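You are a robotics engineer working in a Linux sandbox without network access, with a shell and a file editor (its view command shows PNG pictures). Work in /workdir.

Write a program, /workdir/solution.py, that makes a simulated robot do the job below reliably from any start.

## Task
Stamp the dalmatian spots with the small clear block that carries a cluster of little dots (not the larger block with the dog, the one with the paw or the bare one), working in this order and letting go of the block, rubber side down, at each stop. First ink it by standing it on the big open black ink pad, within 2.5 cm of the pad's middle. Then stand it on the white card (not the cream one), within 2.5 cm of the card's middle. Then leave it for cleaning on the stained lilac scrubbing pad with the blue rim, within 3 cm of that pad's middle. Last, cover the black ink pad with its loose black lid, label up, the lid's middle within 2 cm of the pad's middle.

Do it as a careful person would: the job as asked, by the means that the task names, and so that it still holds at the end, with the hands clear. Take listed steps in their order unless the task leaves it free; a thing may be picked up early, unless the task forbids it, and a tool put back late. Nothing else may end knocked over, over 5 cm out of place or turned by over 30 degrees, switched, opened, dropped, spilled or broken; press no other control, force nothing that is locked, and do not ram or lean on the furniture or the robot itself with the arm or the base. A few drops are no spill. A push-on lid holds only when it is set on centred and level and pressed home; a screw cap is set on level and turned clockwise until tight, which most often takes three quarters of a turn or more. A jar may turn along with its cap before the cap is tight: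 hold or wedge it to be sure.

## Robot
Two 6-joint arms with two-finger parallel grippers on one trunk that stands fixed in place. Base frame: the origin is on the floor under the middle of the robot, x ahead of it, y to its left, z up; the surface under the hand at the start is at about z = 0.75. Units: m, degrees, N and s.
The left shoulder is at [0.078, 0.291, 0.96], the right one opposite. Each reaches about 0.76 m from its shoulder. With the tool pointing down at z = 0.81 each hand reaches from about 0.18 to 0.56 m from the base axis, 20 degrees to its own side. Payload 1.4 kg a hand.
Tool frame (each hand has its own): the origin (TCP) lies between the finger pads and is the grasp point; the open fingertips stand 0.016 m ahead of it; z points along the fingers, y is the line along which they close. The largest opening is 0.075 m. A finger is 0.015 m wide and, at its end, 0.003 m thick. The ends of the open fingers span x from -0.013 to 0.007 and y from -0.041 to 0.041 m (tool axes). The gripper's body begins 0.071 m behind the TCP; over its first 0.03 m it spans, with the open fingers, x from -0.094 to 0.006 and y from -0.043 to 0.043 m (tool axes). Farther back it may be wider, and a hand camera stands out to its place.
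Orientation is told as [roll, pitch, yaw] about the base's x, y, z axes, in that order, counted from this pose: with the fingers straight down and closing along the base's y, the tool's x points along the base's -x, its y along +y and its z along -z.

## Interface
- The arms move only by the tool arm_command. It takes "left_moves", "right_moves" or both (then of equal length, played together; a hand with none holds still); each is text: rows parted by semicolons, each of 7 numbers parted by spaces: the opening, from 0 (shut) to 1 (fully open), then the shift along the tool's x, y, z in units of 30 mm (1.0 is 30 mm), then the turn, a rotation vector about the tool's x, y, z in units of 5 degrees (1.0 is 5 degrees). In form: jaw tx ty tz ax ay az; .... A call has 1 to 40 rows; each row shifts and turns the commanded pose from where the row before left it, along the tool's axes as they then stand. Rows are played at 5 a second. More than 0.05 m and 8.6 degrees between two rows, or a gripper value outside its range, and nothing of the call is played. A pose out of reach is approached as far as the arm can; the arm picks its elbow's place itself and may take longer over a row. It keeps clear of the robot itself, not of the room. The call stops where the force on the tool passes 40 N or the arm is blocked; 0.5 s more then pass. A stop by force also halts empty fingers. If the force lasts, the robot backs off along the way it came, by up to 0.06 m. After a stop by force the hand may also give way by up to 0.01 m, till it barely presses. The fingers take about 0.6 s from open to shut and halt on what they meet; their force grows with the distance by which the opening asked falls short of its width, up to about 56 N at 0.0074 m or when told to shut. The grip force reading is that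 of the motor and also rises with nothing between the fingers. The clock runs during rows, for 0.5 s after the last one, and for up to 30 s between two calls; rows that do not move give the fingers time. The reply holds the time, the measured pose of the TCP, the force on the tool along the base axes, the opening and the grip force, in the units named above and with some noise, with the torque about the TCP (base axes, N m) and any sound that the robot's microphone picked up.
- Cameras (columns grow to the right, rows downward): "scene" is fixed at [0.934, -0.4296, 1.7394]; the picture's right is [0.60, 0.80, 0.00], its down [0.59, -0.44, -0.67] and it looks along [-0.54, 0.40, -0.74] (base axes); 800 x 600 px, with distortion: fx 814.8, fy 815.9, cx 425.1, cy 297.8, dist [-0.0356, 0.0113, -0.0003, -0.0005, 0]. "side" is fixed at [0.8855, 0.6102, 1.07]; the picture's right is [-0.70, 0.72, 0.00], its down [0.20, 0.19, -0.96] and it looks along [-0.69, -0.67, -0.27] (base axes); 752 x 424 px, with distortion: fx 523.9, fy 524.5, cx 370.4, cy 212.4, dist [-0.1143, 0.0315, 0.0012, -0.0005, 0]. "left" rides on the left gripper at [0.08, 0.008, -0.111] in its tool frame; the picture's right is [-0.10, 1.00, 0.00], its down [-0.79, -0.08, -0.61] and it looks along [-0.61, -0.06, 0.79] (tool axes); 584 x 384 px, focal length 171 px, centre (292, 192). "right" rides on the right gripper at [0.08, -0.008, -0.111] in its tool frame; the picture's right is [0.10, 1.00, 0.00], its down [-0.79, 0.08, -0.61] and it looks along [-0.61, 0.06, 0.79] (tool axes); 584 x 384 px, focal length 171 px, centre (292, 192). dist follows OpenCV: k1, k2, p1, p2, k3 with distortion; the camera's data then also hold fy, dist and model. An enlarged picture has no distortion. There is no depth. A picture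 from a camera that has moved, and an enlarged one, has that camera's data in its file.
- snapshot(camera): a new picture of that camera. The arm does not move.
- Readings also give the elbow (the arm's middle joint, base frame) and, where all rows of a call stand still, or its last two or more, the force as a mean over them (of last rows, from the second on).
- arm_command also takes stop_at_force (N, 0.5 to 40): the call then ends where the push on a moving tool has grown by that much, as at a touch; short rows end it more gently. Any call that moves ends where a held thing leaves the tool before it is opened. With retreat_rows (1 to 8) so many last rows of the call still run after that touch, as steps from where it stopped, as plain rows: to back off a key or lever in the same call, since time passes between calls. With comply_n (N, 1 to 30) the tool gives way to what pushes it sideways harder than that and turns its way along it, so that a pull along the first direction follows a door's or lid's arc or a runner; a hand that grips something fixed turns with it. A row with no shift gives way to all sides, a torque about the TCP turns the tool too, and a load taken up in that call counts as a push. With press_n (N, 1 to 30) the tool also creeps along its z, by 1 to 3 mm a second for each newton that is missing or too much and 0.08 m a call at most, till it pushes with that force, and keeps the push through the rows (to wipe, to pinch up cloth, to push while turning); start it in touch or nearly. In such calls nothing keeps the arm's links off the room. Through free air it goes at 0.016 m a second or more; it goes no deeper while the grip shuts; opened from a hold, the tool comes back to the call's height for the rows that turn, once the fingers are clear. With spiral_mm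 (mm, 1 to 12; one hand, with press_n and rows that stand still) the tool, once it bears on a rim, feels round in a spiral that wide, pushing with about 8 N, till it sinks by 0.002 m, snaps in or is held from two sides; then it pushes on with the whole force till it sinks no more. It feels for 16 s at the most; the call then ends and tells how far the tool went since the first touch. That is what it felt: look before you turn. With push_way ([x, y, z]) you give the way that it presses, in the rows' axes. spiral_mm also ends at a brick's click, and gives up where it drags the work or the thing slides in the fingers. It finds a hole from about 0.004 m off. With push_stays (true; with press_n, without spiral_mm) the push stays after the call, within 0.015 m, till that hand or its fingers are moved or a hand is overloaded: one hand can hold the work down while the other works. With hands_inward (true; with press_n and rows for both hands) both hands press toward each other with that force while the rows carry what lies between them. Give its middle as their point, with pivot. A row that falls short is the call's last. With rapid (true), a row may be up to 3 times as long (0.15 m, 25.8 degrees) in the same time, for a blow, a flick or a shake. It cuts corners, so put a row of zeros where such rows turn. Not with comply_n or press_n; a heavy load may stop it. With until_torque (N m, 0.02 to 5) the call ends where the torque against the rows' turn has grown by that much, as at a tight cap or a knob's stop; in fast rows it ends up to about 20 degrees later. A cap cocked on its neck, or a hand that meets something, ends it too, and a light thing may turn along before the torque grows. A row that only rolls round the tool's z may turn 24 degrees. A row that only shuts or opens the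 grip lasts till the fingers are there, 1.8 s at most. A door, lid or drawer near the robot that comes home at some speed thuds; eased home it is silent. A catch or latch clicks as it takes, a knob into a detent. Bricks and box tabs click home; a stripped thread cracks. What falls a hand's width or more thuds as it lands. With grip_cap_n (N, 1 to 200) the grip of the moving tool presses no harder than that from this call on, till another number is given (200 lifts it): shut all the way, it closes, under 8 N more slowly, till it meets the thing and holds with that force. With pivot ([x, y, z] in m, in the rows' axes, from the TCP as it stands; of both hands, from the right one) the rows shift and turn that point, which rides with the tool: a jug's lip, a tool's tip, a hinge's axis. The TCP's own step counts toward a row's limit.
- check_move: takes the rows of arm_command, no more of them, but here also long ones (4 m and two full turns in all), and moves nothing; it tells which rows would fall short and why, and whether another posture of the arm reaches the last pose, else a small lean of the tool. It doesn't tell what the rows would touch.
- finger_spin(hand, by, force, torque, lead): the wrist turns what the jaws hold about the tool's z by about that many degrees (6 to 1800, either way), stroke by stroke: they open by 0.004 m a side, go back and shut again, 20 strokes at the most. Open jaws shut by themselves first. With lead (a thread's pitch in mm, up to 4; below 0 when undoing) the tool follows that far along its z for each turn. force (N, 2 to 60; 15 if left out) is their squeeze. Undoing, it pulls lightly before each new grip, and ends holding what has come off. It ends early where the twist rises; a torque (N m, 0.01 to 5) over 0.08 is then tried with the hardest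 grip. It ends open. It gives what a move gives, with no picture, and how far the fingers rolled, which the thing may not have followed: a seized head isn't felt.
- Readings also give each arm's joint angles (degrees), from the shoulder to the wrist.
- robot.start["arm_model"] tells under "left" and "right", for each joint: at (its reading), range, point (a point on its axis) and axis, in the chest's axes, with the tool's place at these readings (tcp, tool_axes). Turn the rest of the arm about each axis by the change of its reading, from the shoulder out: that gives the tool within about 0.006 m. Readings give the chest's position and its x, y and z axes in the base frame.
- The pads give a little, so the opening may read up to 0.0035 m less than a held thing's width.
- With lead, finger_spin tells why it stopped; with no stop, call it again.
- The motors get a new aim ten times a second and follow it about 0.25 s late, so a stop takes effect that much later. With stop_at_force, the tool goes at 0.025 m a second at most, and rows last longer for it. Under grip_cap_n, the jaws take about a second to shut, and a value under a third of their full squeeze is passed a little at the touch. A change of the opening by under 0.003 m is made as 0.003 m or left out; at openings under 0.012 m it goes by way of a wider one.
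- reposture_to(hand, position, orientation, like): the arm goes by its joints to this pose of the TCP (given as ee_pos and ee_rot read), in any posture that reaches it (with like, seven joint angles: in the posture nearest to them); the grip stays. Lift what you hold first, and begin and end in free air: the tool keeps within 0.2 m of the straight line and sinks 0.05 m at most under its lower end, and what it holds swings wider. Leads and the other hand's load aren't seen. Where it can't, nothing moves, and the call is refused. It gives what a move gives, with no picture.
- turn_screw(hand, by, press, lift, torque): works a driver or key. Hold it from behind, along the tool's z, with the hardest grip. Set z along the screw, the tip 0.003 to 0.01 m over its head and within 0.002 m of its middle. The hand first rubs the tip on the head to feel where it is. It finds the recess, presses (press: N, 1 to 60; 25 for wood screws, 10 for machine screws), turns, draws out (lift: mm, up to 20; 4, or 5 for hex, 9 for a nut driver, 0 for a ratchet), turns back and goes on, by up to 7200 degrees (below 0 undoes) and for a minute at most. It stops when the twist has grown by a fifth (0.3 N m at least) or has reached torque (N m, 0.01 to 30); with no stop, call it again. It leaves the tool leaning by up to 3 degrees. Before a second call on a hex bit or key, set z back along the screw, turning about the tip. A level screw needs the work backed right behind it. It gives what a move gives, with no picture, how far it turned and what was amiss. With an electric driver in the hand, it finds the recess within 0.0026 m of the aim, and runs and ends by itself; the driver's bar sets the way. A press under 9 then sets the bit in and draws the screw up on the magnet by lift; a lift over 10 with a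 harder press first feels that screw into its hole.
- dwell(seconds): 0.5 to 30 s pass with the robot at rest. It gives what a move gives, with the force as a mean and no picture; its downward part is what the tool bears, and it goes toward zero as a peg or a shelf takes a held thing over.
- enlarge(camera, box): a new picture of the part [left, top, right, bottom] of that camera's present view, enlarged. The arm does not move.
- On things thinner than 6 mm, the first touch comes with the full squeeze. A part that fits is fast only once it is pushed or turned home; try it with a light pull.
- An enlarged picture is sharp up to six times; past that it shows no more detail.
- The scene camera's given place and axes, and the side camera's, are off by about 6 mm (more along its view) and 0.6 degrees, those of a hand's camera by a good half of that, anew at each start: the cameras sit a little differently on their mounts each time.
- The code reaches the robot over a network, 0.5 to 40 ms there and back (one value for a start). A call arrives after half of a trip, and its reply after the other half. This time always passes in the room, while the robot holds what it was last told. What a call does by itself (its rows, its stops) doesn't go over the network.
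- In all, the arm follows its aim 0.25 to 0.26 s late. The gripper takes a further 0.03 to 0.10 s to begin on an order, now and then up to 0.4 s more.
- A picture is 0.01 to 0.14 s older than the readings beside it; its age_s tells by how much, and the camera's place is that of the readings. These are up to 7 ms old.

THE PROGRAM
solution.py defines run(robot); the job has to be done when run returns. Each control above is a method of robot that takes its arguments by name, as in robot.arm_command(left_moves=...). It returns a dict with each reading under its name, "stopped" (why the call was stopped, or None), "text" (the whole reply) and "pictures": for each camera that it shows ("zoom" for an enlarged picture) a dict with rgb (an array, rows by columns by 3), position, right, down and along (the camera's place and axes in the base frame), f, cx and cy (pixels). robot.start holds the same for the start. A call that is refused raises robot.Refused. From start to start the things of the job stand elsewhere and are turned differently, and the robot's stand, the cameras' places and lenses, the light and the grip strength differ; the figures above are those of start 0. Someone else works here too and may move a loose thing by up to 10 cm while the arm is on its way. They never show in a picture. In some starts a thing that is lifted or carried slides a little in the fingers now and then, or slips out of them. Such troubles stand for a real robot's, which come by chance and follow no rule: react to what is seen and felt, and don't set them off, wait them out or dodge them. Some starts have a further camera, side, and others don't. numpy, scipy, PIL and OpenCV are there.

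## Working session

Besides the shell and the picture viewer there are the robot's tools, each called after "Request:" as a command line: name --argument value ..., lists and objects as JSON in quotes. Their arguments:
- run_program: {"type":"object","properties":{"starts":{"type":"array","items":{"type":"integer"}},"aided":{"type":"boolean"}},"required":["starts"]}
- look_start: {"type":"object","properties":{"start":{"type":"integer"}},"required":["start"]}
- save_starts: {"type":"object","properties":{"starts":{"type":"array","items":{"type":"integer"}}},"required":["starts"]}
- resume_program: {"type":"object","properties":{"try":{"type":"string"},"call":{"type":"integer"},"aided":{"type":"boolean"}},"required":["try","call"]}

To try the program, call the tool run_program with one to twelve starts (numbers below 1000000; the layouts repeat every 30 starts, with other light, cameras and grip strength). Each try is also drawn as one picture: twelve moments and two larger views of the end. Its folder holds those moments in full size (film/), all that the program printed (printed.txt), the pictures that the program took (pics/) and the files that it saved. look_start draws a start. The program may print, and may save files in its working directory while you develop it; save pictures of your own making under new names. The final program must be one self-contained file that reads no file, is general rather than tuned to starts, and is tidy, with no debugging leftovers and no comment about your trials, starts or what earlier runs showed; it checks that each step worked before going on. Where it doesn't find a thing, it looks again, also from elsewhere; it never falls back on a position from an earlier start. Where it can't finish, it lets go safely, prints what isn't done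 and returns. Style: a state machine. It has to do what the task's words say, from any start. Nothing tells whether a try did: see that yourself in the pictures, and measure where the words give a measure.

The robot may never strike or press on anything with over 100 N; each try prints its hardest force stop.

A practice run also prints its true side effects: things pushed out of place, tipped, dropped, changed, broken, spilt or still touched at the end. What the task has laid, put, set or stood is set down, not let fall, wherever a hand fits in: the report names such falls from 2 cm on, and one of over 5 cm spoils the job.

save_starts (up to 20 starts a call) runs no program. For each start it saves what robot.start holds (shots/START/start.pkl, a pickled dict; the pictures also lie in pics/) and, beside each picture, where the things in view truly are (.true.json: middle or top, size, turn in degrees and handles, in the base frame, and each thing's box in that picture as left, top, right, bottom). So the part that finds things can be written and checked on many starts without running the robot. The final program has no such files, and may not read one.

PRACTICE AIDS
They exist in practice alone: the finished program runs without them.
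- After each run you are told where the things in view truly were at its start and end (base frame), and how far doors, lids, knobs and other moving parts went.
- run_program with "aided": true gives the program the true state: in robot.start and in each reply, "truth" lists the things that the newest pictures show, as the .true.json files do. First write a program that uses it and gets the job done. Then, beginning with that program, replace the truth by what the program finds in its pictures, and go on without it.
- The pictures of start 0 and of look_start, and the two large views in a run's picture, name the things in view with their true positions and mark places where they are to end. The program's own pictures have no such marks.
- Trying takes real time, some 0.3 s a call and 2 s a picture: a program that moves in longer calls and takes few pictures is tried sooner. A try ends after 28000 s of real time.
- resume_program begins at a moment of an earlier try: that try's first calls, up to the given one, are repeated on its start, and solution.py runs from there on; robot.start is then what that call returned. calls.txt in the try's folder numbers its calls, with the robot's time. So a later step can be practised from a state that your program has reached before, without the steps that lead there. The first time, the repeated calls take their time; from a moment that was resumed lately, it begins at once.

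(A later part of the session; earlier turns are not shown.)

View /workdir/view/m0.png

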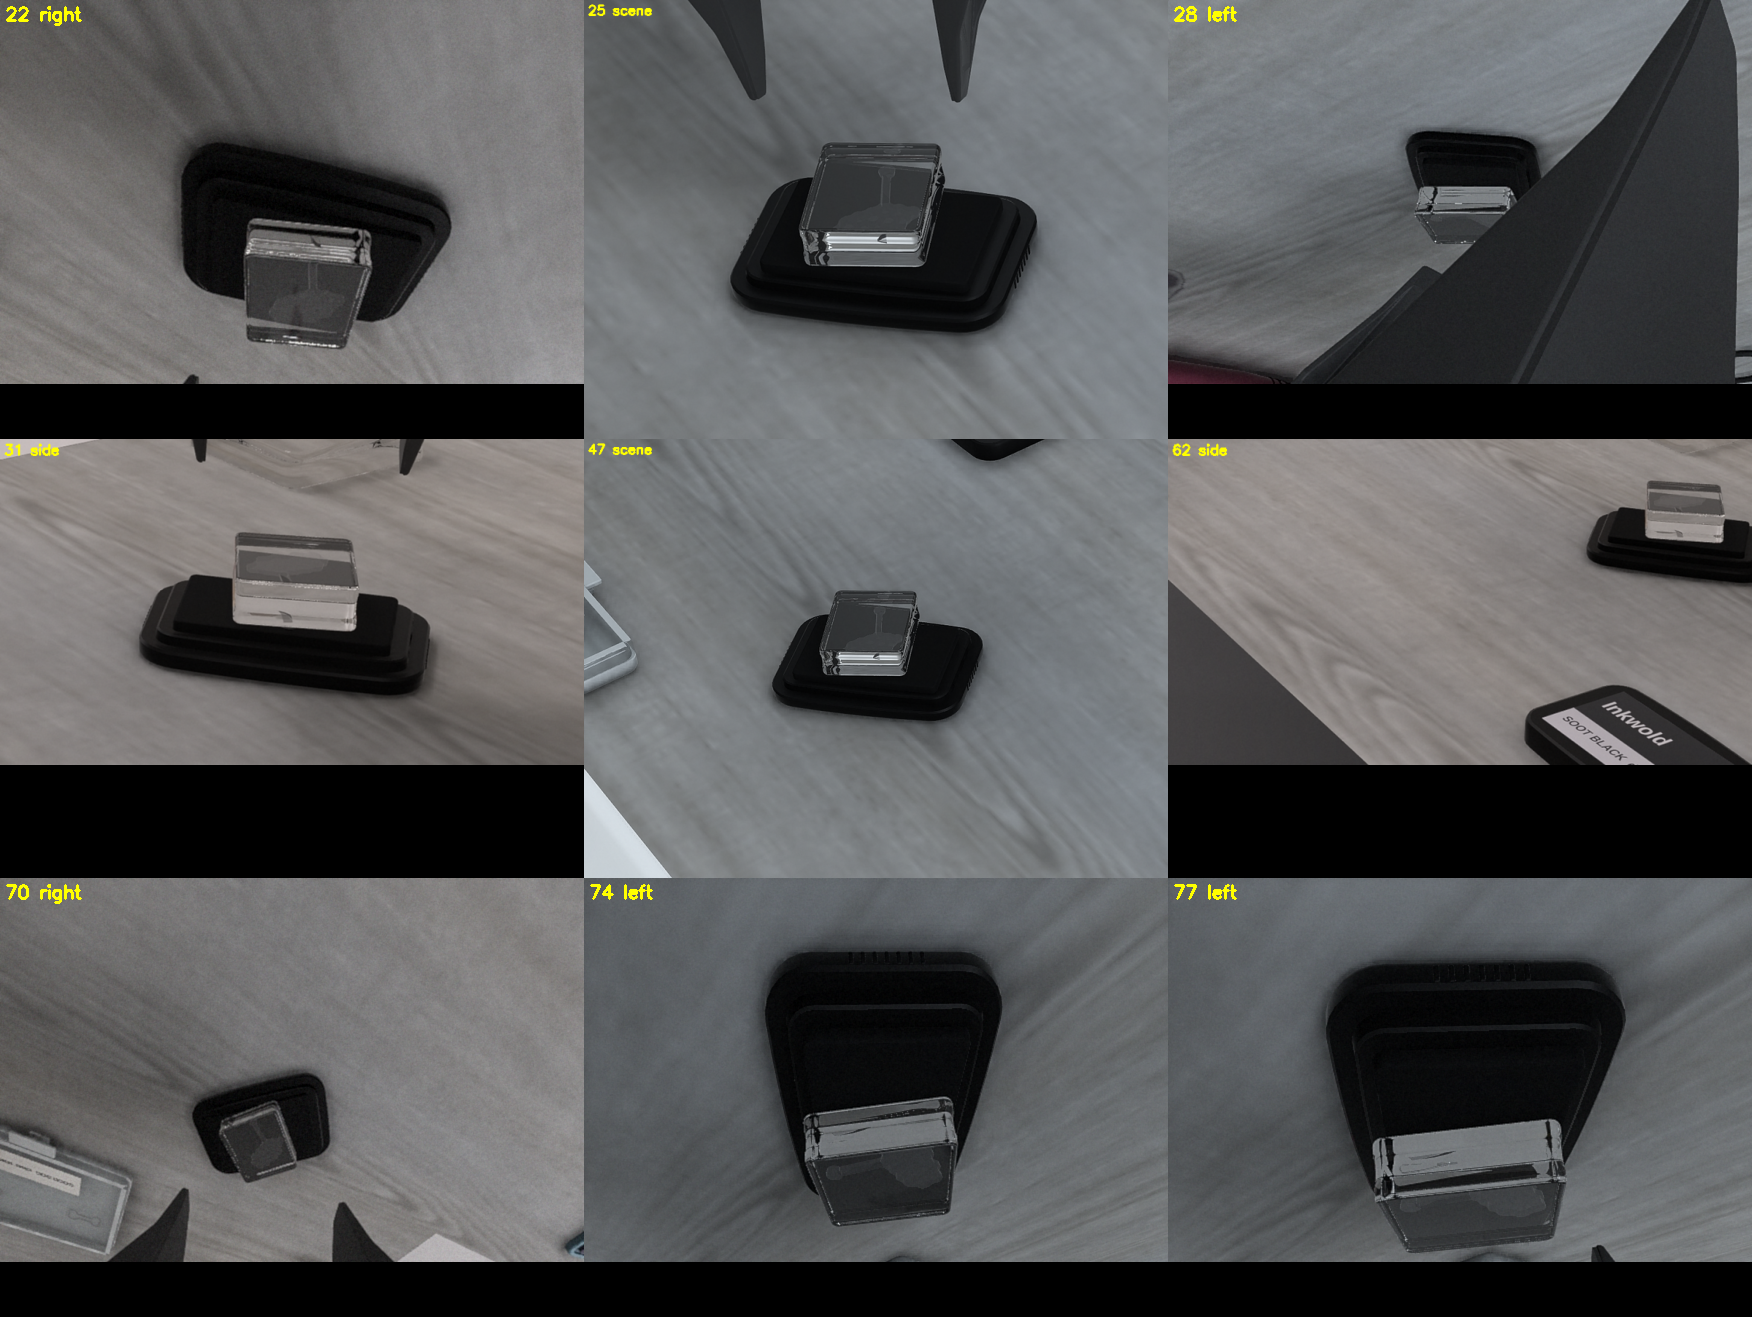

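Request:
run_program --starts '[80,81,82,83,84,85,86,87,88,89,90,91]' --aided true

```text
start 80: the program ran to its end; ended at 174 s after 148 calls; force stops 0; side effects: none; picture: runs/021_start80/film.png
truly, at the start (base frame, m): small acrylic block middle [0.567, 0.05, 0.762], turned -55.0 degrees; black ink pad middle [0.432, -0.12, 0.757], turned -167.0 degrees; white card scrap middle [0.583, 0.16, 0.75], its own corners [[0.541, 0.215, 0.75], [0.541, 0.107, 0.75], [0.625, 0.106, 0.75], [0.625, 0.214, 0.75]], 100% lying open; stamp scrubbing pad middle [0.403, 0.228, 0.757], turned 44.0 degrees; black ink pad lid middle [0.302, -0.008, 0.755], turned -90.0 degrees; dog stamp middle [0.672, 0.048, 0.769], turned -90.0 degrees; large acrylic block middle [0.673, 0.047, 0.758], turned 90.0 degrees; bowl stamp middle [0.644, -0.265, 0.756], turned -90.0 degrees; stamp case lid middle [0.669, -0.265, 0.766], turned to -0.0 degrees (shut 0.0, open 178.0); stamp case middle [0.667, -0.265, 0.754], turned -90.0 degrees; bone stamp middle [0.69, -0.223, 0.756], turned -90.0 degrees
truly, at the end (base frame, m): small acrylic block middle [0.403, 0.229, 0.776], turned -8.0 degrees; black ink pad middle [0.433, -0.121, 0.757], turned -167.0 degrees; white card scrap middle [0.58, 0.153, 0.75], its own corners [[0.534, 0.204, 0.75], [0.541, 0.096, 0.75], [0.625, 0.102, 0.75], [0.618, 0.209, 0.75]], 100% lying open; stamp scrubbing pad middle [0.403, 0.228, 0.757], turned 44.0 degrees; black ink pad lid middle [0.432, -0.121, 0.762], turned -166.0 degrees; mister pump head middle [0.65, -0.425, 0.861], slid to -0.0 (shut 0.0, open 0.005); heat tool switch middle [0.583, -0.551, 0.806], slid to 0.0 (shut 0.0, open 0.014); heat tool middle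 [0.572, -0.55, 0.775], turned -90.0 degrees; stamp cleaner mister middle [0.65, -0.425, 0.799], turned -90.0 degrees; stamping platform lid middle [0.545, 0.59, 0.764], turned to -0.3 degrees (shut 0.0, open 180.0); bowl stamp middle [0.644, -0.265, 0.756], turned -90.0 degrees; stamping platform middle [0.549, 0.59, 0.759], turned -90.0 degrees; woof word stamp middle [0.565, 0.585, 0.76], turned 90.0 degrees; sponge middle [0.53, -0.645, 0.766]; stamp case lid middle [0.669, -0.265, 0.766], turned to -0.0 degrees (shut 0.0, open 178.0); stamp case middle [0.667, -0.265, 0.754], turned -90.0 degrees
truly, parts that move: stamp case lid turns from 0 (shut) to 178 (open) degrees: -0 at the start, -0 to -0 on the way, -0 at the end; stamping platform lid turns from 0 (shut) to 180 (open) degrees: -0.3 at the start, -0.3 to -0.3 on the way, -0.3 at the end; mister pump head slides from 0 (shut) to 5 (open) mm: -0 at the start, -0 to -0 on the way, -0 at the end; heat tool switch slides from 0 (shut) to 14 (open) mm: 0 at the start, 0 to 0 on the way, 0 at the end

start 81: the program ran to its end; ended at 172 s after 143 calls; force stops 0; side effects: none; picture: runs/021_start81/film.png
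truly, at the start (base frame, m): small acrylic block middle [0.567, -0.084, 0.762], turned 121.0 degrees; black ink pad middle [0.427, -0.075, 0.757], turned 132.0 degrees; white card scrap middle [0.583, 0.11, 0.75], its own corners [[0.541, 0.165, 0.75], [0.541, 0.057, 0.75], [0.625, 0.056, 0.75], [0.625, 0.164, 0.75]], 100% lying open; stamp scrubbing pad middle [0.329, 0.294, 0.757], turned 85.0 degrees; black ink pad lid middle [0.255, -0.113, 0.755], turned -90.0 degrees; bowl stamp middle [0.644, -0.315, 0.756], turned -90.0 degrees; dog stamp middle [0.672, -0.002, 0.769], turned -90.0 degrees; stamp case lid middle [0.669, -0.315, 0.766], turned to -0.0 degrees (shut 0.0, open 178.0); large acrylic block middle [0.673, -0.003, 0.758], turned 90.0 degrees; stamp case middle [0.667, -0.315, 0.754], turned -90.0 degrees; bone stamp middle [0.69, -0.273, 0.756], turned -90.0 degrees; mister pump head middle [0.65, -0.475, 0.861], slid to -0.0 (shut 0.0, open 0.005); stamp cleaner mister middle [0.65, -0.475, 0.799], turned -90.0 degrees
truly, at the end (base frame, m): small acrylic block middle [0.328, 0.292, 0.776], turned 115.0 degrees; black ink pad middle [0.428, -0.075, 0.757], turned 132.0 degrees; white card scrap middle [0.583, 0.11, 0.75], its own corners [[0.541, 0.165, 0.75], [0.54, 0.057, 0.75], [0.624, 0.056, 0.75], [0.625, 0.164, 0.75]], 100% lying open; stamp scrubbing pad middle [0.329, 0.294, 0.757], turned 85.0 degrees; black ink pad lid middle [0.426, -0.074, 0.762], turned 132.0 degrees; stamping platform lid middle [0.545, 0.54, 0.764], turned to -0.3 degrees (shut 0.0, open 180.0); stamping platform middle [0.549, 0.54, 0.759], turned -90.0 degrees; mister pump head middle [0.65, -0.475, 0.861], slid to -0.0 (shut 0.0, open 0.005); woof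 word stamp middle [0.565, 0.535, 0.76], turned 90.0 degrees; bowl stamp middle [0.644, -0.315, 0.756], turned -90.0 degrees; stamp cleaner mister middle [0.65, -0.475, 0.799], turned -90.0 degrees; heat tool switch middle [0.583, -0.601, 0.806], slid to 0.0 (shut 0.0, open 0.014); heat tool middle [0.572, -0.6, 0.775], turned -90.0 degrees; stamp case lid middle [0.669, -0.315, 0.766], turned to -0.0 degrees (shut 0.0, open 178.0); stamp case middle [0.667, -0.315, 0.754], turned -90.0 degrees; bone stamp middle [0.69, -0.273, 0.756], turned -90.0 degrees
truly, parts that move: stamp case lid turns from 0 (shut) to 178 (open) degrees: -0 at the start, -0 to -0 on the way, -0 at the end; mister pump head slides from 0 (shut) to 5 (open) mm: -0 at the start, -0 to -0 on the way, -0 at the end; stamping platform lid turns from 0 (shut) to 180 (open) degrees: -0.3 at the start, -0.3 to -0.3 on the way, -0.3 at the end; heat tool switch slides from 0 (shut) to 14 (open) mm: 0 at the start, 0 to 0 on the way, 0 at the end

start 82: the program ran to its end; ended at 173 s after 145 calls; force stops 0; side effects: none; picture: runs/021_start82/film.png
truly, at the start (base frame, m): small acrylic block middle [0.597, 0.017, 0.762], turned -34.0 degrees; black ink pad middle [0.484, -0.053, 0.757], turned 159.0 degrees; white card scrap middle [0.633, 0.16, 0.75], its own corners [[0.591, 0.215, 0.75], [0.591, 0.107, 0.75], [0.675, 0.106, 0.75], [0.675, 0.214, 0.75]], 100% lying open; stamp scrubbing pad middle [0.378, 0.294, 0.757], turned -21.0 degrees; black ink pad lid middle [0.373, -0.063, 0.755], turned -90.0 degrees; bowl stamp middle [0.694, -0.265, 0.756], turned -90.0 degrees
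truly, at the end (base frame, m): small acrylic block middle [0.381, 0.295, 0.775], turned 1.0 degrees; black ink pad middle [0.485, -0.054, 0.757], turned 159.0 degrees; white card scrap middle [0.633, 0.161, 0.75], its own corners [[0.591, 0.215, 0.75], [0.591, 0.107, 0.75], [0.675, 0.107, 0.75], [0.675, 0.215, 0.75]], 100% lying open; stamp scrubbing pad middle [0.379, 0.294, 0.757], turned -21.0 degrees; black ink pad lid middle [0.485, -0.053, 0.762], turned 158.0 degrees; heat tool switch middle [0.633, -0.551, 0.806], slid to 0.0 (shut 0.0, open 0.014); heat tool middle [0.622, -0.55, 0.775], turned -90.0 degrees; stamping platform lid middle [0.595, 0.59, 0.764], turned to -0.3 degrees (shut 0.0, open 180.0); stamp cleaner mister middle [0.7, -0.425, 0.799], turned -90.0 degrees; stamping platform middle [0.599, 0.59, 0.759], turned -90.0 degrees; woof word stamp middle [0.615, 0.585, 0.76], turned 90.0 degrees
truly, parts that move: stamping platform lid turns from 0 (shut) to 180 (open) degrees: -0.3 at the start, -0.3 to -0.3 on the way, -0.3 at the end; mister pump head slides from 0 (shut) to 5 (open) mm: -0 at the start, -0 to -0 on the way, -0 at the end; heat tool switch slides from 0 (shut) to 14 (open) mm: 0 at the start, 0 to 0 on the way, 0 at the end; stamp case lid turns from 0 (shut) to 178 (open) degrees: -0 at the start, -0 to -0 on the way, -0 at the end

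start 83: the program ran to its end; ended at 187 s after 154 calls; force stops 0; side effects: none; picture: runs/021_start83/film.png
truly, at the start (base frame, m): small acrylic block middle [0.59, -0.081, 0.762], turned -66.0 degrees; black ink pad middle [0.424, -0.026, 0.757], turned 60.0 degrees; white card scrap middle [0.583, 0.11, 0.75], its own corners [[0.541, 0.165, 0.75], [0.541, 0.057, 0.75], [0.625, 0.056, 0.75], [0.625, 0.164, 0.75]], 100% lying open; stamp scrubbing pad middle [0.396, 0.201, 0.757], turned -85.0 degrees; black ink pad lid middle [0.233, -0.16, 0.755], turned -90.0 degrees; bowl stamp middle [0.644, -0.315, 0.756], turned -90.0 degrees; dog stamp middle [0.672, -0.002, 0.769], turned -90.0 degrees; large acrylic block middle [0.673, -0.003, 0.758], turned 90.0 degrees
truly, at the end (base frame, m): small acrylic block middle [0.395, 0.203, 0.776], turned -17.0 degrees; black ink pad middle [0.423, -0.027, 0.757], turned 60.0 degrees; white card scrap middle [0.583, 0.11, 0.75], its own corners [[0.541, 0.164, 0.75], [0.54, 0.056, 0.75], [0.624, 0.055, 0.75], [0.625, 0.163, 0.75]], 100% lying open; stamp scrubbing pad middle [0.396, 0.201, 0.757], turned -85.0 degrees; black ink pad lid middle [0.424, -0.027, 0.765], turned -121.0 degrees; stamping platform lid middle [0.545, 0.54, 0.764], turned to -0.3 degrees (shut 0.0, open 180.0); stamping platform middle [0.549, 0.54, 0.759], turned -90.0 degrees; woof word stamp middle [0.565, 0.535, 0.76], turned 90.0 degrees; mister pump head middle [0.65, -0.475, 0.861], slid to -0.0 (shut 0.0, open 0.005); bowl stamp middle [0.644, -0.315, 0.756], turned -90.0 degrees; stamp cleaner mister middle [0.65, -0.475, 0.799], turned -90.0 degrees; heat tool switch middle [0.583, -0.601,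 0.806], slid to 0.0 (shut 0.0, open 0.014); stamp case lid middle [0.669, -0.315, 0.766], turned to -0.0 degrees (shut 0.0, open 178.0); heat tool middle [0.572, -0.6, 0.775], turned -90.0 degrees; stamp case middle [0.667, -0.315, 0.754], turned -90.0 degrees; heart stamp middle [0.688, -0.355, 0.756], turned -90.0 degrees
truly, parts that move: stamping platform lid turns from 0 (shut) to 180 (open) degrees: -0.3 at the start, -0.3 to -0.3 on the way, -0.3 at the end; mister pump head slides from 0 (shut) to 5 (open) mm: -0 at the start, -0 to -0 on the way, -0 at the end; heat tool switch slides from 0 (shut) to 14 (open) mm: 0 at the start, 0 to 0 on the way, 0 at the end; stamp case lid turns from 0 (shut) to 178 (open) degrees: -0 at the start, -0 to -0 on the way, -0 at the end

start 84: the program ran to its end; ended at 183 s after 145 calls; force stops 0; side effects: none; picture: runs/021_start84/film.png
truly, at the start (base frame, m): small acrylic block middle [0.516, 0.0, 0.762], turned -155.0 degrees; black ink pad middle [0.412, 0.084, 0.757], turned 17.0 degrees; white card scrap middle [0.533, 0.161, 0.75], its own corners [[0.491, 0.215, 0.75], [0.491, 0.107, 0.75], [0.575, 0.106, 0.75], [0.575, 0.214, 0.75]], 100% lying open; stamp scrubbing pad middle [0.304, 0.34, 0.757], turned -92.0 degrees; black ink pad lid middle [0.35, -0.151, 0.755], turned -90.0 degrees; bowl stamp middle [0.594, -0.265, 0.756], turned -90.0 degrees; dog stamp middle [0.622, 0.049, 0.769], turned -90.0 degrees; large acrylic block middle [0.623, 0.047, 0.758], turned 90.0 degrees; stamp case lid middle [0.619, -0.265, 0.766], turned to -0.0 degrees (shut 0.0, open 178.0); bone stamp middle [0.64, -0.223, 0.756], turned -90.0 degrees; stamp case middle [0.617,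 -0.265, 0.754], turned -90.0 degrees; mister pump head middle [0.6, -0.425, 0.861], slid to -0.0 (shut 0.0, open 0.005)
truly, at the end (base frame, m): small acrylic block middle [0.302, 0.341, 0.776], turned -24.0 degrees; black ink pad middle [0.412, 0.084, 0.757], turned 17.0 degrees; white card scrap middle [0.532, 0.161, 0.75], its own corners [[0.491, 0.215, 0.75], [0.49, 0.107, 0.75], [0.574, 0.107, 0.75], [0.575, 0.215, 0.75]], 100% lying open; stamp scrubbing pad middle [0.304, 0.34, 0.757], turned -92.0 degrees; black ink pad lid middle [0.41, 0.084, 0.765], turned -164.0 degrees; mister pump head middle [0.6, -0.425, 0.861], slid to -0.0 (shut 0.0, open 0.005); heat tool switch middle [0.533, -0.551, 0.806], slid to 0.0 (shut 0.0, open 0.014); stamp cleaner mister middle [0.6, -0.425, 0.799], turned -90.0 degrees; heat tool middle [0.522, -0.55, 0.775], turned -90.0 degrees; bowl stamp middle [0.594, -0.265, 0.756], turned -90.0 degrees; stamping platform lid middle [0.495, 0.59, 0.764], turned to -0.3 degrees (shut 0.0, open 180.0); stamping platform middle [0.499, 0.59, 0.759], turned -90.0 degrees; woof word stamp middle [0.515, 0.585, 0.76], turned 90.0 degrees; stamp case lid middle [0.619, -0.265, 0.766], turned to -0.0 degrees (shut 0.0, open 178.0); stamp case middle [0.617, -0.265, 0.754], turned -90.0 degrees; sponge middle [0.48, -0.645, 0.766]
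truly, parts that move: stamp case lid turns from 0 (shut) to 178 (open) degrees: -0 at the start, -0 to -0 on the way, -0 at the end; mister pump head slides from 0 (shut) to 5 (open) mm: -0 at the start, -0 to -0 on the way, -0 at the end; stamping platform lid turns from 0 (shut) to 180 (open) degrees: -0.3 at the start, -0.3 to -0.3 on the way, -0.3 at the end; heat tool switch slides from 0 (shut) to 14 (open) mm: 0 at the start, 0 to 0 on the way, 0 at the end

start 85: the program ran to its end; ended at 177 s after 159 calls; force stops 0; side effects: none; picture: runs/021_start85/film.png
truly, at the start (base frame, m): small acrylic block middle [0.62, -0.008, 0.762], turned -12.0 degrees; black ink pad middle [0.492, -0.106, 0.757], turned 94.0 degrees; white card scrap middle [0.633, 0.11, 0.75], its own corners [[0.591, 0.165, 0.75], [0.591, 0.057, 0.75], [0.675, 0.056, 0.75], [0.675, 0.164, 0.75]], 100% lying open; stamp scrubbing pad middle [0.374, 0.266, 0.757], turned -107.0 degrees; black ink pad lid middle [0.45, -0.276, 0.755], turned -90.0 degrees; dog stamp middle [0.722, -0.002, 0.769], turned -90.0 degrees; large acrylic block middle [0.723, -0.003, 0.758], turned 90.0 degrees; bowl stamp middle [0.694, -0.315, 0.756], turned -90.0 degrees; stamp case lid middle [0.719, -0.315, 0.766], turned to -0.0 degrees (shut 0.0, open 178.0); bone stamp middle [0.74, -0.273, 0.756], turned -90.0 degrees; stamp case middle [0.717, -0.315, 0.754], turned -90.0 degrees
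truly, at the end (base frame, m): small acrylic block middle [0.375, 0.265, 0.776], turned -54.0 degrees; black ink pad middle [0.492, -0.108, 0.757], turned 94.0 degrees; white card scrap middle [0.63, 0.112, 0.75], its own corners [[0.588, 0.166, 0.75], [0.588, 0.058, 0.75], [0.672, 0.058, 0.75], [0.672, 0.166, 0.75]], 100% lying open; stamp scrubbing pad middle [0.376, 0.266, 0.757], turned -106.0 degrees; black ink pad lid middle [0.492, -0.107, 0.762], turned -86.0 degrees; stamping platform lid middle [0.595, 0.54, 0.764], turned to -0.3 degrees (shut 0.0, open 180.0); stamping platform middle [0.599, 0.54, 0.759], turned -90.0 degrees; woof word stamp middle [0.615, 0.535, 0.76], turned 90.0 degrees; mister pump head middle [0.7, -0.475, 0.861], slid to -0.0 (shut 0.0, open 0.005)
truly, parts that move: stamp case lid turns from 0 (shut) to 178 (open) degrees: -0 at the start, -0 to -0 on the way, -0 at the end; stamping platform lid turns from 0 (shut) to 180 (open) degrees: -0.3 at the start, -0.3 to -0.3 on the way, -0.3 at the end; mister pump head slides from 0 (shut) to 5 (open) mm: -0 at the start, -0 to -0 on the way, -0 at the end; heat tool switch slides from 0 (shut) to 14 (open) mm: 0 at the start, 0 to 0 on the way, 0 at the end

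start 86: the program ran to its end; ended at 178 s after 152 calls; force stops 0; side effects: none; picture: runs/021_start86/film.png
truly, at the start (base frame, m): small acrylic block middle [0.495, 0.048, 0.762], turned -134.0 degrees; black ink pad middle [0.554, -0.07, 0.757], turned 12.0 degrees; white card scrap middle [0.583, 0.16, 0.75], its own corners [[0.541, 0.215, 0.75], [0.541, 0.107, 0.75], [0.625, 0.106, 0.75], [0.625, 0.214, 0.75]], 100% lying open; stamp scrubbing pad middle [0.419, 0.234, 0.757], turned 98.0 degrees; black ink pad lid middle [0.232, -0.154, 0.755], turned -90.0 degrees
truly, at the end (base frame, m): small acrylic block middle [0.42, 0.235, 0.776], turned -97.0 degrees; black ink pad middle [0.556, -0.072, 0.757], turned 12.0 degrees; white card scrap middle [0.587, 0.16, 0.75], its own corners [[0.545, 0.215, 0.75], [0.544, 0.107, 0.75], [0.628, 0.106, 0.75], [0.629, 0.214, 0.75]], 100% lying open; stamp scrubbing pad middle [0.42, 0.234, 0.757], turned 98.0 degrees; black ink pad lid middle [0.561, -0.069, 0.765], turned -169.0 degrees; mister pump head middle [0.65, -0.425, 0.861], slid to -0.0 (shut 0.0, open 0.005); heat tool switch middle [0.583, -0.551, 0.806], slid to 0.0 (shut 0.0, open 0.014); heat tool middle [0.572, -0.55, 0.775], turned -90.0 degrees; stamp cleaner mister middle [0.65, -0.425, 0.799], turned -90.0 degrees; stamping platform lid middle [0.545, 0.59, 0.764], turned to -0.3 degrees (shut 0.0, open 180.0); stamping platform middle [0.549, 0.59, 0.759], turned -90.0 degrees; bowl stamp middle [0.644, -0.265, 0.756], turned -90.0 degrees; woof word stamp middle [0.565, 0.585, 0.76], turned 90.0 degrees; sponge middle [0.53, -0.645, 0.766]; stamp case lid middle [0.669, -0.265, 0.766], turned to -0.0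 degrees (shut 0.0, open 178.0); stamp case middle [0.667, -0.265, 0.754], turned -90.0 degrees
truly, parts that move: stamping platform lid turns from 0 (shut) to 180 (open) degrees: -0.3 at the start, -0.3 to -0.3 on the way, -0.3 at the end; mister pump head slides from 0 (shut) to 5 (open) mm: -0 at the start, -0 to -0 on the way, -0 at the end; heat tool switch slides from 0 (shut) to 14 (open) mm: 0 at the start, 0 to 0 on the way, 0 at the end; stamp case lid turns from 0 (shut) to 178 (open) degrees: -0 at the start, -0 to -0 on the way, -0 at the end

start 87: the program ran to its end; ended at 221 s after 176 calls; force stops 0; side effects: none; picture: runs/021_start87/film.png
truly, at the start (base frame, m): small acrylic block middle [0.569, -0.011, 0.762], turned 38.0 degrees; black ink pad middle [0.412, 0.102, 0.757], turned 2.0 degrees; white card scrap middle [0.583, 0.16, 0.75], its own corners [[0.541, 0.215, 0.75], [0.541, 0.107, 0.75], [0.625, 0.106, 0.75], [0.625, 0.214, 0.75]], 100% lying open; stamp scrubbing pad middle [0.309, 0.286, 0.757], turned -155.0 degrees; black ink pad lid middle [0.307, -0.239, 0.755], turned -90.0 degrees; dog stamp middle [0.672, 0.048, 0.769], turned -90.0 degrees; large acrylic block middle [0.673, 0.047, 0.758], turned 90.0 degrees; stamping platform lid middle [0.545, 0.59, 0.764], turned to -0.3 degrees (shut 0.0, open 180.0); woof word stamp middle [0.565, 0.585, 0.76], turned 90.0 degrees; stamping platform middle [0.549, 0.59, 0.759], turned -90.0 degrees
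truly, at the end (base frame, m): small acrylic block middle [0.309, 0.285, 0.776], turned 18.0 degrees; black ink pad middle [0.413, 0.1, 0.757], turned 2.0 degrees; white card scrap middle [0.584, 0.161, 0.75], its own corners [[0.542, 0.215, 0.75], [0.541, 0.107, 0.75], [0.625, 0.107, 0.75], [0.626, 0.215, 0.75]], 100% lying open; stamp scrubbing pad middle [0.309, 0.286, 0.757], turned -155.0 degrees; black ink pad lid middle [0.413, 0.102, 0.765], turned -178.0 degrees; mister pump head middle [0.65, -0.425, 0.861], slid to -0.0 (shut 0.0, open 0.005); heat tool switch middle [0.583, -0.551, 0.806], slid to 0.0 (shut 0.0, open 0.014); heat tool middle [0.572, -0.55, 0.775], turned -90.0 degrees; stamp cleaner mister middle [0.65, -0.425, 0.799], turned -90.0 degrees; stamping platform lid middle [0.545, 0.59, 0.764], turned to -0.3 degrees (shut 0.0, open 180.0); stamping platform middle [0.549, 0.59, 0.759], turned -90.0 degrees; woof word stamp middle [0.565, 0.585, 0.76], turned 90.0 degrees; sponge middle [0.53, -0.645, 0.766]; stamp case lid middle [0.669, -0.265, 0.766], turned to -0.0 degrees (shut 0.0, open 178.0); stamp case middle [0.667, -0.265, 0.754], turned -90.0 degrees
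truly, parts that move: stamping platform lid turns from 0 (shut) to 180 (open) degrees: -0.3 at the start, -0.3 to -0.3 on the way, -0.3 at the end; mister pump head slides from 0 (shut) to 5 (open) mm: -0 at the start, -0 to -0 on the way, -0 at the end; heat tool switch slides from 0 (shut) to 14 (open) mm: 0 at the start, 0 to 0 on the way, 0 at the end; stamp case lid turns from 0 (shut) to 178 (open) degrees: -0 at the start, -0 to -0 on the way, -0 at the end
Trouble: stopped in row 6 (right hand): the held thing left the tool; the commanded pose is now the measured one

start 88: the program ran to its end; ended at 232 s after 194 calls; force stops 0; side effects: none; picture: runs/021_start88/film.png
truly, at the start (base frame, m): small acrylic block middle [0.57, -0.068, 0.762], turned 24.0 degrees; black ink pad middle [0.449, -0.054, 0.757], turned 46.0 degrees; white card scrap middle [0.633, 0.11, 0.75], its own corners [[0.591, 0.165, 0.75], [0.591, 0.057, 0.75], [0.675, 0.056, 0.75], [0.675, 0.164, 0.75]], 100% lying open; stamp scrubbing pad middle [0.411, 0.251, 0.757], turned -20.0 degrees; black ink pad lid middle [0.468, -0.192, 0.755], turned -90.0 degrees; dog stamp middle [0.722, -0.002, 0.769], turned -90.0 degrees; large acrylic block middle [0.723, -0.003, 0.758], turned 90.0 degrees
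truly, at the end (base frame, m): small acrylic block middle [0.412, 0.253, 0.776], turned 86.0 degrees; black ink pad middle [0.448, -0.057, 0.757], turned 47.0 degrees; white card scrap middle [0.634, 0.111, 0.75], its own corners [[0.592, 0.165, 0.75], [0.591, 0.057, 0.75], [0.675, 0.056, 0.75], [0.676, 0.164, 0.75]], 100% lying open; stamp scrubbing pad middle [0.414, 0.25, 0.757], turned -20.0 degrees; black ink pad lid middle [0.449, -0.057, 0.762], turned -133.0 degrees; stamping platform lid middle [0.595, 0.54, 0.764], turned to -0.3 degrees (shut 0.0, open 180.0); stamping platform middle [0.599, 0.54, 0.759], turned -90.0 degrees; woof word stamp middle [0.615, 0.535, 0.76], turned 90.0 degrees; mister pump head middle [0.7, -0.475, 0.861], slid to -0.0 (shut 0.0, open 0.005); heat tool switch middle [0.633, -0.601, 0.806], slid to 0.0 (shut 0.0, open 0.014)
truly, parts that move: stamping platform lid turns from 0 (shut) to 180 (open) degrees: -0.3 at the start, -0.3 to -0.3 on the way, -0.3 at the end; mister pump head slides from 0 (shut) to 5 (open) mm: -0 at the start, -0 to -0 on the way, -0 at the end; heat tool switch slides from 0 (shut) to 14 (open) mm: 0 at the start, 0 to 0 on the way, 0 at the end; stamp case lid turns from 0 (shut) to 178 (open) degrees: -0 at the start, -0 to -0 on the way, -0 at the end
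Trouble: stopped in row 8 (left hand): the held thing left the tool; the commanded pose is now the measured one

start 89: the program ran to its end; ended at 168 s after 141 calls; force stops 0; side effects: none; picture: runs/021_start89/film.png
truly, at the start (base frame, m): small acrylic block middle [0.487, -0.135, 0.762], turned -25.0 degrees; black ink pad middle [0.303, -0.014, 0.757], turned 27.0 degrees; white card scrap middle [0.533, 0.06, 0.75], its own corners [[0.491, 0.115, 0.75], [0.491, 0.007, 0.75], [0.575, 0.006, 0.75], [0.575, 0.114, 0.75]], 100% lying open; stamp scrubbing pad middle [0.253, 0.178, 0.757], turned 157.0 degrees; black ink pad lid middle [0.324, -0.373, 0.755], turned -90.0 degrees; dog stamp middle [0.622, -0.052, 0.769], turned -90.0 degrees; large acrylic block middle [0.623, -0.053, 0.758], turned 90.0 degrees; bowl stamp middle [0.594, -0.365, 0.756], turned -90.0 degrees; stamp case lid middle [0.619, -0.365, 0.766], turned to -0.0 degrees (shut 0.0, open 178.0); bone stamp middle [0.64, -0.323, 0.756], turned -90.0 degrees; stamp case middle [0.617, -0.365, 0.754], turned -90.0 degrees; heart stamp middle [0.638, -0.405, 0.756], turned -90.0 degrees; mister pump head middle [0.6, -0.525, 0.861], slid to -0.0 (shut 0.0, open 0.005); stamp cleaner mister middle [0.6, -0.525, 0.799], turned -90.0 degrees
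truly, at the end (base frame, m): small acrylic block middle [0.249, 0.18, 0.776], turned 0.0 degrees; black ink pad middle [0.303, -0.014, 0.757], turned 27.0 degrees; white card scrap middle [0.531, 0.062, 0.75], its own corners [[0.49, 0.117, 0.75], [0.488, 0.009, 0.75], [0.572, 0.008, 0.75], [0.574, 0.116, 0.75]], 100% lying open; stamp scrubbing pad middle [0.253, 0.178, 0.757], turned 157.0 degrees; black ink pad lid middle [0.302, -0.014, 0.762], turned 27.0 degrees; stamping platform lid middle [0.495, 0.49, 0.764], turned to -0.3 degrees (shut 0.0, open 180.0); stamping platform middle [0.499, 0.49, 0.759], turned -90.0 degrees; bowl stamp middle [0.594, -0.365, 0.756], turned -90.0 degrees; mister pump head middle [0.6, -0.525, 0.861], slid to -0.0 (shut 0.0, open 0.005); stamp case lid middle [0.619, -0.365, 0.766], turned to -0.0 degrees (shut 0.0, open 178.0); stamp case middle [0.617, -0.365, 0.754], turned -90.0 degrees; stamp cleaner mister middle [0.6, -0.525, 0.799], turned -90.0 degrees; bone stamp middle [0.64, -0.323, 0.756], turned -90.0 degrees; heart stamp middle [0.638, -0.405, 0.756], turned -90.0 degrees; heat tool switch middle [0.533, -0.651, 0.806], slid to 0.0 (shut 0.0, open 0.014); cream card middle [0.44, 0.68, 0.75], its own corners [[0.4, 0.73, 0.75], [0.407, 0.625, 0.75], [0.481, 0.63, 0.75], [0.473, 0.735, 0.75]], 100% lying open
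truly, parts that move: stamp case lid turns from 0 (shut) to 178 (open) degrees: -0 at the start, -0 to -0 on the way, -0 at the end; mister pump head slides from 0 (shut) to 5 (open) mm: -0 at the start, -0 to -0 on the way, -0 at the end; stamping platform lid turns from 0 (shut) to 180 (open) degrees: -0.3 at the start, -0.3 to -0.3 on the way, -0.3 at the end; heat tool switch slides from 0 (shut) to 14 (open) mm: 0 at the start, 0 to 0 on the way, 0 at the end

start 90: the program ran to its end; ended at 172 s after 147 calls; force stops 0; side effects: none; picture: runs/021_start90/film.png
truly, at the start (base frame, m): small acrylic block middle [0.546, -0.013, 0.762], turned 31.0 degrees; black ink pad middle [0.394, -0.054, 0.757], turned -55.0 degrees; white card scrap middle [0.583, 0.16, 0.75], its own corners [[0.541, 0.215, 0.75], [0.541, 0.107, 0.75], [0.625, 0.106, 0.75], [0.625, 0.214, 0.75]], 100% lying open; stamp scrubbing pad middle [0.285, 0.239, 0.757], turned 89.0 degrees; black ink pad lid middle [0.25, -0.107, 0.755], turned -90.0 degrees; bowl stamp middle [0.644, -0.265, 0.756], turned -90.0 degrees; stamp case lid middle [0.669, -0.265, 0.766], turned to -0.0 degrees (shut 0.0, open 178.0)
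truly, at the end (base frame, m): small acrylic block middle [0.283, 0.239, 0.776], turned -1.0 degrees; black ink pad middle [0.395, -0.053, 0.757], turned -55.0 degrees; white card scrap middle [0.583, 0.161, 0.75], its own corners [[0.542, 0.215, 0.75], [0.54, 0.107, 0.75], [0.624, 0.106, 0.75], [0.626, 0.214, 0.75]], 100% lying open; stamp scrubbing pad middle [0.285, 0.239, 0.757], turned 89.0 degrees; black ink pad lid middle [0.395, -0.051, 0.762], turned -55.0 degrees; mister pump head middle [0.65, -0.425, 0.861], slid to -0.0 (shut 0.0, open 0.005); heat tool switch middle [0.583, -0.551, 0.806], slid to 0.0 (shut 0.0, open 0.014); heat tool middle [0.572, -0.55, 0.775], turned -90.0 degrees; stamping platform lid middle [0.545, 0.59, 0.764], turned to -0.3 degrees (shut 0.0, open 180.0); stamp cleaner mister middle [0.65, -0.425, 0.799], turned -90.0 degrees; stamping platform middle [0.549, 0.59, 0.759], turned -90.0 degrees; woof word stamp middle [0.565, 0.585, 0.76], turned 90.0 degrees; bowl stamp middle [0.644, -0.265, 0.756], turned -90.0 degrees; sponge middle [0.53, -0.645, 0.766]; stamp case lid middle [0.669, -0.265, 0.766], turned to -0.0 degrees (shut 0.0, open 178.0); stamp case middle [0.667, -0.265, 0.754], turned -90.0 degrees
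truly, parts that move: stamp case lid turns from 0 (shut) to 178 (open) degrees: -0 at the start, -0 to -0 on the way, -0 at the end; stamping platform lid turns from 0 (shut) to 180 (open) degrees: -0.3 at the start, -0.3 to -0.3 on the way, -0.3 at the end; mister pump head slides from 0 (shut) to 5 (open) mm: -0 at the start, -0 to -0 on the way, -0 at the end; heat tool switch slides from 0 (shut) to 14 (open) mm: 0 at the start, 0 to 0 on the way, 0 at the end

start 91: the program ran to its end; ended at 166 s after 140 calls; force stops 0; side effects: none; picture: runs/021_start91/film.png
truly, at the start (base frame, m): small acrylic block middle [0.505, -0.048, 0.762], turned -75.0 degrees; black ink pad middle [0.402, 0.035, 0.757], turned -25.0 degrees; white card scrap middle [0.533, 0.11, 0.75], its own corners [[0.491, 0.165, 0.75], [0.491, 0.057, 0.75], [0.575, 0.056, 0.75], [0.575, 0.164, 0.75]], 100% lying open; stamp scrubbing pad middle [0.352, 0.267, 0.757], turned 10.0 degrees; black ink pad lid middle [0.33, -0.291, 0.755], turned -90.0 degrees; dog stamp middle [0.622, -0.002, 0.769], turned -90.0 degrees; large acrylic block middle [0.623, -0.003, 0.758], turned 90.0 degrees; bowl stamp middle [0.594, -0.315, 0.756], turned -90.0 degrees; stamp case lid middle [0.619, -0.315, 0.766], turned to -0.0 degrees (shut 0.0, open 178.0); bone stamp middle [0.64, -0.273, 0.756], turned -90.0 degrees; stamp case middle [0.617, -0.315, 0.754], turned -90.0 degrees; stamping platform lid middle [0.495, 0.54, 0.764], turned to -0.3 degrees (shut 0.0, open 180.0); woof word stamp middle [0.515, 0.535, 0.76], turned 90.0 degrees; stamping platform middle [0.499, 0.54, 0.759], turned -90.0 degrees
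truly, at the end (base frame, m): small acrylic block middle [0.35, 0.269, 0.776], turned -5.0 degrees; black ink pad middle [0.402, 0.035, 0.757], turned -25.0 degrees; white card scrap middle [0.533, 0.11, 0.75], its own corners [[0.491, 0.164, 0.75], [0.491, 0.056, 0.75], [0.575, 0.056, 0.75], [0.575, 0.164, 0.75]], 100% lying open; stamp scrubbing pad middle [0.352, 0.267, 0.757], turned 10.0 degrees; black ink pad lid middle [0.4, 0.037, 0.765], turned -26.0 degrees; mister pump head middle [0.6, -0.475, 0.861], slid to -0.0 (shut 0.0, open 0.005); stamping platform lid middle [0.495, 0.54, 0.764], turned to -0.3 degrees (shut 0.0, open 180.0); stamping platform middle [0.499, 0.54, 0.759], turned -90.0 degrees; woof word stamp middle [0.515, 0.535, 0.76], turned 90.0 degrees; bowl stamp middle [0.594, -0.315, 0.756], turned -90.0 degrees; stamp cleaner mister middle [0.6, -0.475, 0.799], turned -90.0 degrees; stamp case lid middle [0.619, -0.315, 0.766], turned to -0.0 degrees (shut 0.0, open 178.0); heat tool switch middle [0.533, -0.601, 0.806], slid to 0.0 (shut 0.0, open 0.014); stamp case middle [0.617, -0.315, 0.754], turned -90.0 degrees; heat tool middle [0.522, -0.6, 0.775], turned -90.0 degrees; heart stamp middle [0.638, -0.355, 0.756], turned -90.0 degrees
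truly, parts that move: stamp case lid turns from 0 (shut) to 178 (open) degrees: -0 at the start, -0 to -0 on the way, -0 at the end; stamping platform lid turns from 0 (shut) to 180 (open) degrees: -0.3 at the start, -0.3 to -0.3 on the way, -0.3 at the end; mister pump head slides from 0 (shut) to 5 (open) mm: -0 at the start, -0 to -0 on the way, -0 at the end; heat tool switch slides from 0 (shut) to 14 (open) mm: 0 at the start, 0 to 0 on the way, 0 at the end
```

```bash
cd /workdir; python dev/sumry.py 021
```

```text
021_start80 Sv.SEARCH.agcsv.agpcsv.agpcsv.ia.iagcsv.Rv. 
   0lt30:0,-1 z0.777 0   1lt25:-3,1 z0.762 1   2lt20:0,1 z0.776 0   3rt10:-1,0 z0.762 0
021_start81 Sv.SEARCH.agcsv.agpcsv.agpcsv.iagcsv.Rv. 
   0rt20:0,0 z0.777 0   1lt25:-2,2 z0.762 0   2lt25:-1,-2 z0.776 0   3rt0:-2,1 z0.762 0
021_start82 Sv.SEARCH.agcsv.agpcsv.agpcsv.iagcsv.Rv. 
   0lt35:-2,1 z0.777 0   1lt30:-1,2 z0.762 1   2lt30:2,1 z0.775 0   3rt15:0,1 z0.762 0
021_start83 Sv.SEARCH.agcsv.agpcsv.agpcsv.aDRAG.iagcsv.Rv. 
   0rt25:-4,-1 z0.777 0   1lt25:-4,2 z0.762 1   2lt25:-1,2 z0.776 0   3rt10:1,0 z0.765 4
021_start84 Sv.SEARCH.agcsv.agpcsv.agpcsv.iagcsv.Rv. 
   0rt25:0,0 z0.777 0   1lt15:-2,0 z0.762 0   2lt10:-2,1 z0.776 0   3rt15:-2,0 z0.765 2
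021_start85 Sv.SEARCH.agcsv.agpcsv.agpcsv.iagcsv.Rv. 
   0lt45:-2,1 z0.777 0   1lt35:-1,2 z0.762 0   2lt35:-1,-1 z0.776 0   3rt10:0,1 z0.762 0
021_start86 Sv.SEARCH.agcsv.agpcsv.agpcsv.aDRAG.iagcsv.Rv. 
   0rt25:1,1 z0.777 0   1lt40:-5,3 z0.762 0   2lt20:0,1 z0.776 0   3rt20:5,3 z0.765 3
021_start87 Sv.SEARCH.agc!RECOVER.SEARCH.agcsv.agpcsv.agpcsv.iagcsv.Rv. Trouble: stopped in row 6 (right hand): the held thing left the tool; the commanded pose is now the measured one | 
   0lt25:0,1 z0.777 0   1lt20:-1,-1 z0.762 1   2lt20:0,-1 z0.776 0   3rt25:0,2 z0.765 4
021_start88 Sv.SEARCH.agcsv.agpc!RECOVER.SEARCH.agcsv.agcsv.agpcsv.iagcsv.Rv. Trouble: stopped in row 8 (left hand): the held thing left the tool; the commanded pose is now the measured one | 
   0rt25:-3,1 z0.777 0   1 None   1lt35:0,1 z0.762 0   2lt35:-2,3 z0.776 0   3rt10:1,0 z0.762 0
021_start89 Sv.SEARCH.agcsv.agpcsv.agpcsv.iagcsv.Rv. 
   0rt10:-1,-2 z0.777 0   1lt20:2,2 z0.762 1   2lt20:-4,2 z0.776 0   3rt0:-1,0 z0.762 0
021_start90 Sv.SEARCH.agcsv.agpcsv.agpcsv.aDRAG.iagcsv.Rv. 
   0rt25:-1,0 z0.777 0   1lt20:-3,1 z0.762 1   2lt20:-2,0 z0.776 0   3rt0:0,2 z0.762 0
021_start91 Sv.SEARCH.agcsv.agpcsv.agpcsv.iagcsv.Rv. 
   0rt15:-2,-1 z0.777 0   1lt15:-2,2 z0.762 1   2lt15:-2,2 z0.776 0   3rt10:-2,2 z0.765 2
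```

```bash
cd /workdir; for r in runs/010_* runs/011_*; do echo == $r; awk '/^def seat/{f=1} f' $r/solution.py | head -24 | cut -c1-200; cut -c1-170 $r/printed.txt | head -24; done
```

```text
== runs/010_start5
left 10 0 [-0.05 -0.01  0.02 -0.01  0.01 -0.05] [ 0.05  0.01 -0.02  0.01 -0.01  0.05] [1.2, -2.7, 0.3] [0.01, 0.0, 0.03] [-0.3  0.6 -3.9]
left 10 4 [ 0.09  0.8   0.65 -0.25  0.04  0.01] [-0.04  0.42 -0.02  0.31  0.02  0.05] [0.4, -1.5, 2.8] [-0.01, 0.0, -0.01] [-2.6  1.8 -6.8]
left 10 8 [-0.07  2.4   1.09  0.18  0.26 -0.04] [ 0.03  0.43  0.16  0.11 -0.09  0.12] [2.1, -1.9, 7.8] [0.06, 0.09, 0.0] [-2.7  2.2 -7.6]
left 10 12 [0.09 3.61 1.72 0.14 0.12 0.13] [-0.06  0.44  0.33 -0.06  0.03  0.03] [2.2, -2.1, 10.9] [0.02, 0.17, 0.02] [-3.3  2.1 -8.3]
left 10 0 [-0.01  0.1   0.28 -0.37  0.1  -0.01] [-0.05  0.34  0.05  0.31 -0.07  0.04] [-0.7, 0.5, 0.8] [-0.08, -0.05, -0.03] [-3.   1.6 -6.5]
left 40 0 [-0.03  0.03 -0.01 -0.02 -0.01  0.07] [-0.02  0.31  0.06  0.33 -0.06 -0.03] [-0.2, -0.1, -0.4] [-0.01, 0.04, -0.01] [-2.9  1.8 -6.3]
left 40 4 [-0.06  1.15  0.53  0.15  0.09 -0.05] [ 0.05  0.36  0.16  0.17 -0.07  0.03] [3.6, -2.0, 4.0] [0.01, 0.08, -0.05] [-2.7  2.3 -7.1]
left 40 8 [-0.02  2.33  1.21  0.03  0.17  0.01] [ 0.06  0.44  0.22  0.13 -0.08  0.05] [-1.2, 1.2, 8.4] [-0.03, 0.05, 0.03] [-3.   2.7 -7.9]
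left 40 12 [-0.06  3.51  1.87  0.1   0.24  0.08] [ 0.12  0.54  0.24  0.01 -0.08  0.01] [1.4, -1.3, 12.0] [0.07, 0.15, 0.02] [-2.7  3.  -8.7]
left 40 0 [ 0.02  0.28  0.05 -0.23  0.1  -0.08] [ 0.1   0.25  0.19  0.24 -0.18  0.09] [2.0, -0.4, 0.5] [0.05, 0.04, 0.02] [-2.7  2.5 -6.4]
left 10 0 [-0.11  0.05 -0.03 -0.02  0.   -0.01] [ 0.11 -0.05  0.03  0.02 -0.    0.01] [2.0, -1.0, 2.0] [0.04, 0.01, 0.02] [-1.1  1.   4.2]
left 10 4 [ 0.05  1.19  0.64  2.65 -0.09  0.09] [ 0.05  0.01  0.2  -0.2   0.13 -0.04] [-0.5, -0.4, 3.7] [0.09, -0.12, -0.01] [-1.7  0.8  3.3]
left 10 8 [-0.2   1.96  0.87  3.62  0.06 -0.01] [0.26 0.54 0.96 1.03 0.13 0.06] [-0.1, -0.3, 4.9] [0.04, -0.07, 0.02] [-13.5  -0.2  -6.2]
left 10 12 [-0.11  3.49  2.18  6.7   0.18  0.03] [0.37 0.68 1.1  0.94 0.05 0.14] [1.3, -0.7, 11.1] [-0.01, -0.01, 0.0] [-14.8   0.2  -7.8]
left 10 0 [ 0.13  0.28  0.16 -0.02  0.14  0.17] [ 0.24  0.4   0.95  0.96 -0.09 -0.03] [1.5, 0.1, 0.5] [-0.06, 0.04, -0.02] [-12.5  -0.8  -5. ]
left 40 0 [-0.04  0.04  0.03  0.04  0.11 -0.04] [ 0.28  0.37  0.91  0.92 -0.2   0.01] [3.5, 0.2, -1.7] [-0.03, 0.15, -0.03] [-12.   -0.7  -4.6]
left 40 4 [-0.11  1.15  0.57  0.84  0.16  0.04] [ 0.39  0.43  1.12  0.63 -0.3   0.02] [0.8, 0.2, 4.6] [-0.05, 0.08, 0.04] [-12.7  -0.3  -5.5]
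left 40 8 [-0.17  2.27  1.37  1.49  0.46  0.03] [ 0.56  0.59  1.31  0.26 -0.64  0.08] [-0.6, -1.2, 10.6] [-0.09, 0.09, 0.0] [-13.2  -0.   -6.9]
left 40 12 [-0.03  3.8   1.5   2.85  0.25  0.17] [ 0.6   0.43  2.14 -0.91 -0.66  0.05] [-1.4, -0.8, 14.8] [-0.02, 0.1, 0.0] [-14.   -0.   -7.6]
left 40 0 [-0.1   0.27  0.21 -0.34  0.39 -0.  ] [ 0.69  0.16  1.93 -0.57 -1.05  0.06] [-3.2, -0.7, 1.2] [0.05, -0.09, -0.02] [-12.9  -0.2  -5.3]
right 10 0 [ 0.07 -0.    0.01 -0.    0.01 -0.03] [-0.07  0.   -0.01  0.   -0.01  0.03] [1.0, -0.1, 0.1] [-0.05, -0.03, -0.06] [-0.  -2.  -1.2]
right 10 4 [ 0.07  1.07  0.58  0.77 -0.27  0.02] [-0.14  0.01  0.05  0.03  0.11 -0.03] [2.6, 0.0, 4.8] [0.02, 0.05, 0.0] [-0.6 -2.1 -1.6]
right 10 8 [-0.09  2.13  1.24  1.54 -0.22 -0.08] [-0.05  0.05  0.09  0.06  0.02 -0.04] [0.0, 0.7, 6.5] [0.01, -0.06, 0.06] [-1.1 -1.7 -2. ]
right 10 12 [-0.02  3.32  1.62  2.64 -0.44 -0.15] [-0.02 -0.04  0.39 -0.25  0.01 -0.02] [1.1, -0.7, 10.6] [0.06, -0.01, 0.03] [-1.6 -1.5 -2.4]
== runs/011_start5
def seat(job,r):
    arm=job.arm
    try: arm.play([arm.aim]*3,press_n=4,spiral_mm=5,push_way=list(arm.axes.T@-UP))
    except Interrupted as e: print('  stop',e)
    arm.aim=arm.place,arm.axes
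    print('  ',r.last['text'][:330].replace('\n',' '))
(0, 0) down [ 0.9 -0.6  9.4] lid-pad [ 5.1 -2.9] yaw 0 z 0.768 tilt 3 pad [0.534, -0.177] 89.0
   t: 57.7 left_ee_pos: [0.302, 0.3495, 0.9758] left_ee_rot: [-0.3, -19.9, -24.7] left_force: [1.4, -0.1, 0.1] left_mean force: [1.5, 0.09, 0.33] left_moment: [0.03, -0.0
   after [0.1 0.5 8.2] lid-pad [ 6.1 -2.8] yaw 0 z 0.768 tilt 3 pad [0.534, -0.177] 88.0
   let go lid-pad [ 5.1 -0.6] yaw 1 z 0.765 tilt 3 pad [0.519, -0.177] 86.0 lag [-0.7 -3.1 -1.4  0.5  1.2 -0.4]
Traceback (most recent call last):
  File "solution.py", line 1572, in run
    while state!=job.set_down: state=state()
                                     ~~~~~^^
  File "solution.py", line 1430, in drag
    arm.settle(raised(start, 0.016), 0.004, 0.004)
    ~~~~~~~~~~^^^^^^^^^^^^^^^^^^^^^^^^^^^^^^^^^^^^
  File "solution.py", line 1031, in settle
    self.move(station, 0.012)
    ~~~~~~~~~^^^^^^^^^^^^^^^^
  File "solution.py", line 1020, in move
    self.lead_through(path + (self.joints - path[0]) * np.linspace(1, 0, len(path))[:, None], pace)
    ~~~~~~~~~~~~~~~~~^^^^^^^^^^^^^^^^^^^^^^^^^^^^^^^^^^^^^^^^^^^^^^^^^^^^^^^^^^^^^^^^^^^^^^^^^^^^^^
  File "solution.py", line 1016, in lead_through
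    self.follow(path + pull * self.STICKING + (1 - np.abs(pull)) * self.lag(), pace)
    ~~~~~~~~~~~^^^^^^^^^^^^^^^^^^^^^^^^^^^^^^^^^^^^^^^^^^^^^^^^^^^^^^^^^^^^^^^^^^^^^
```

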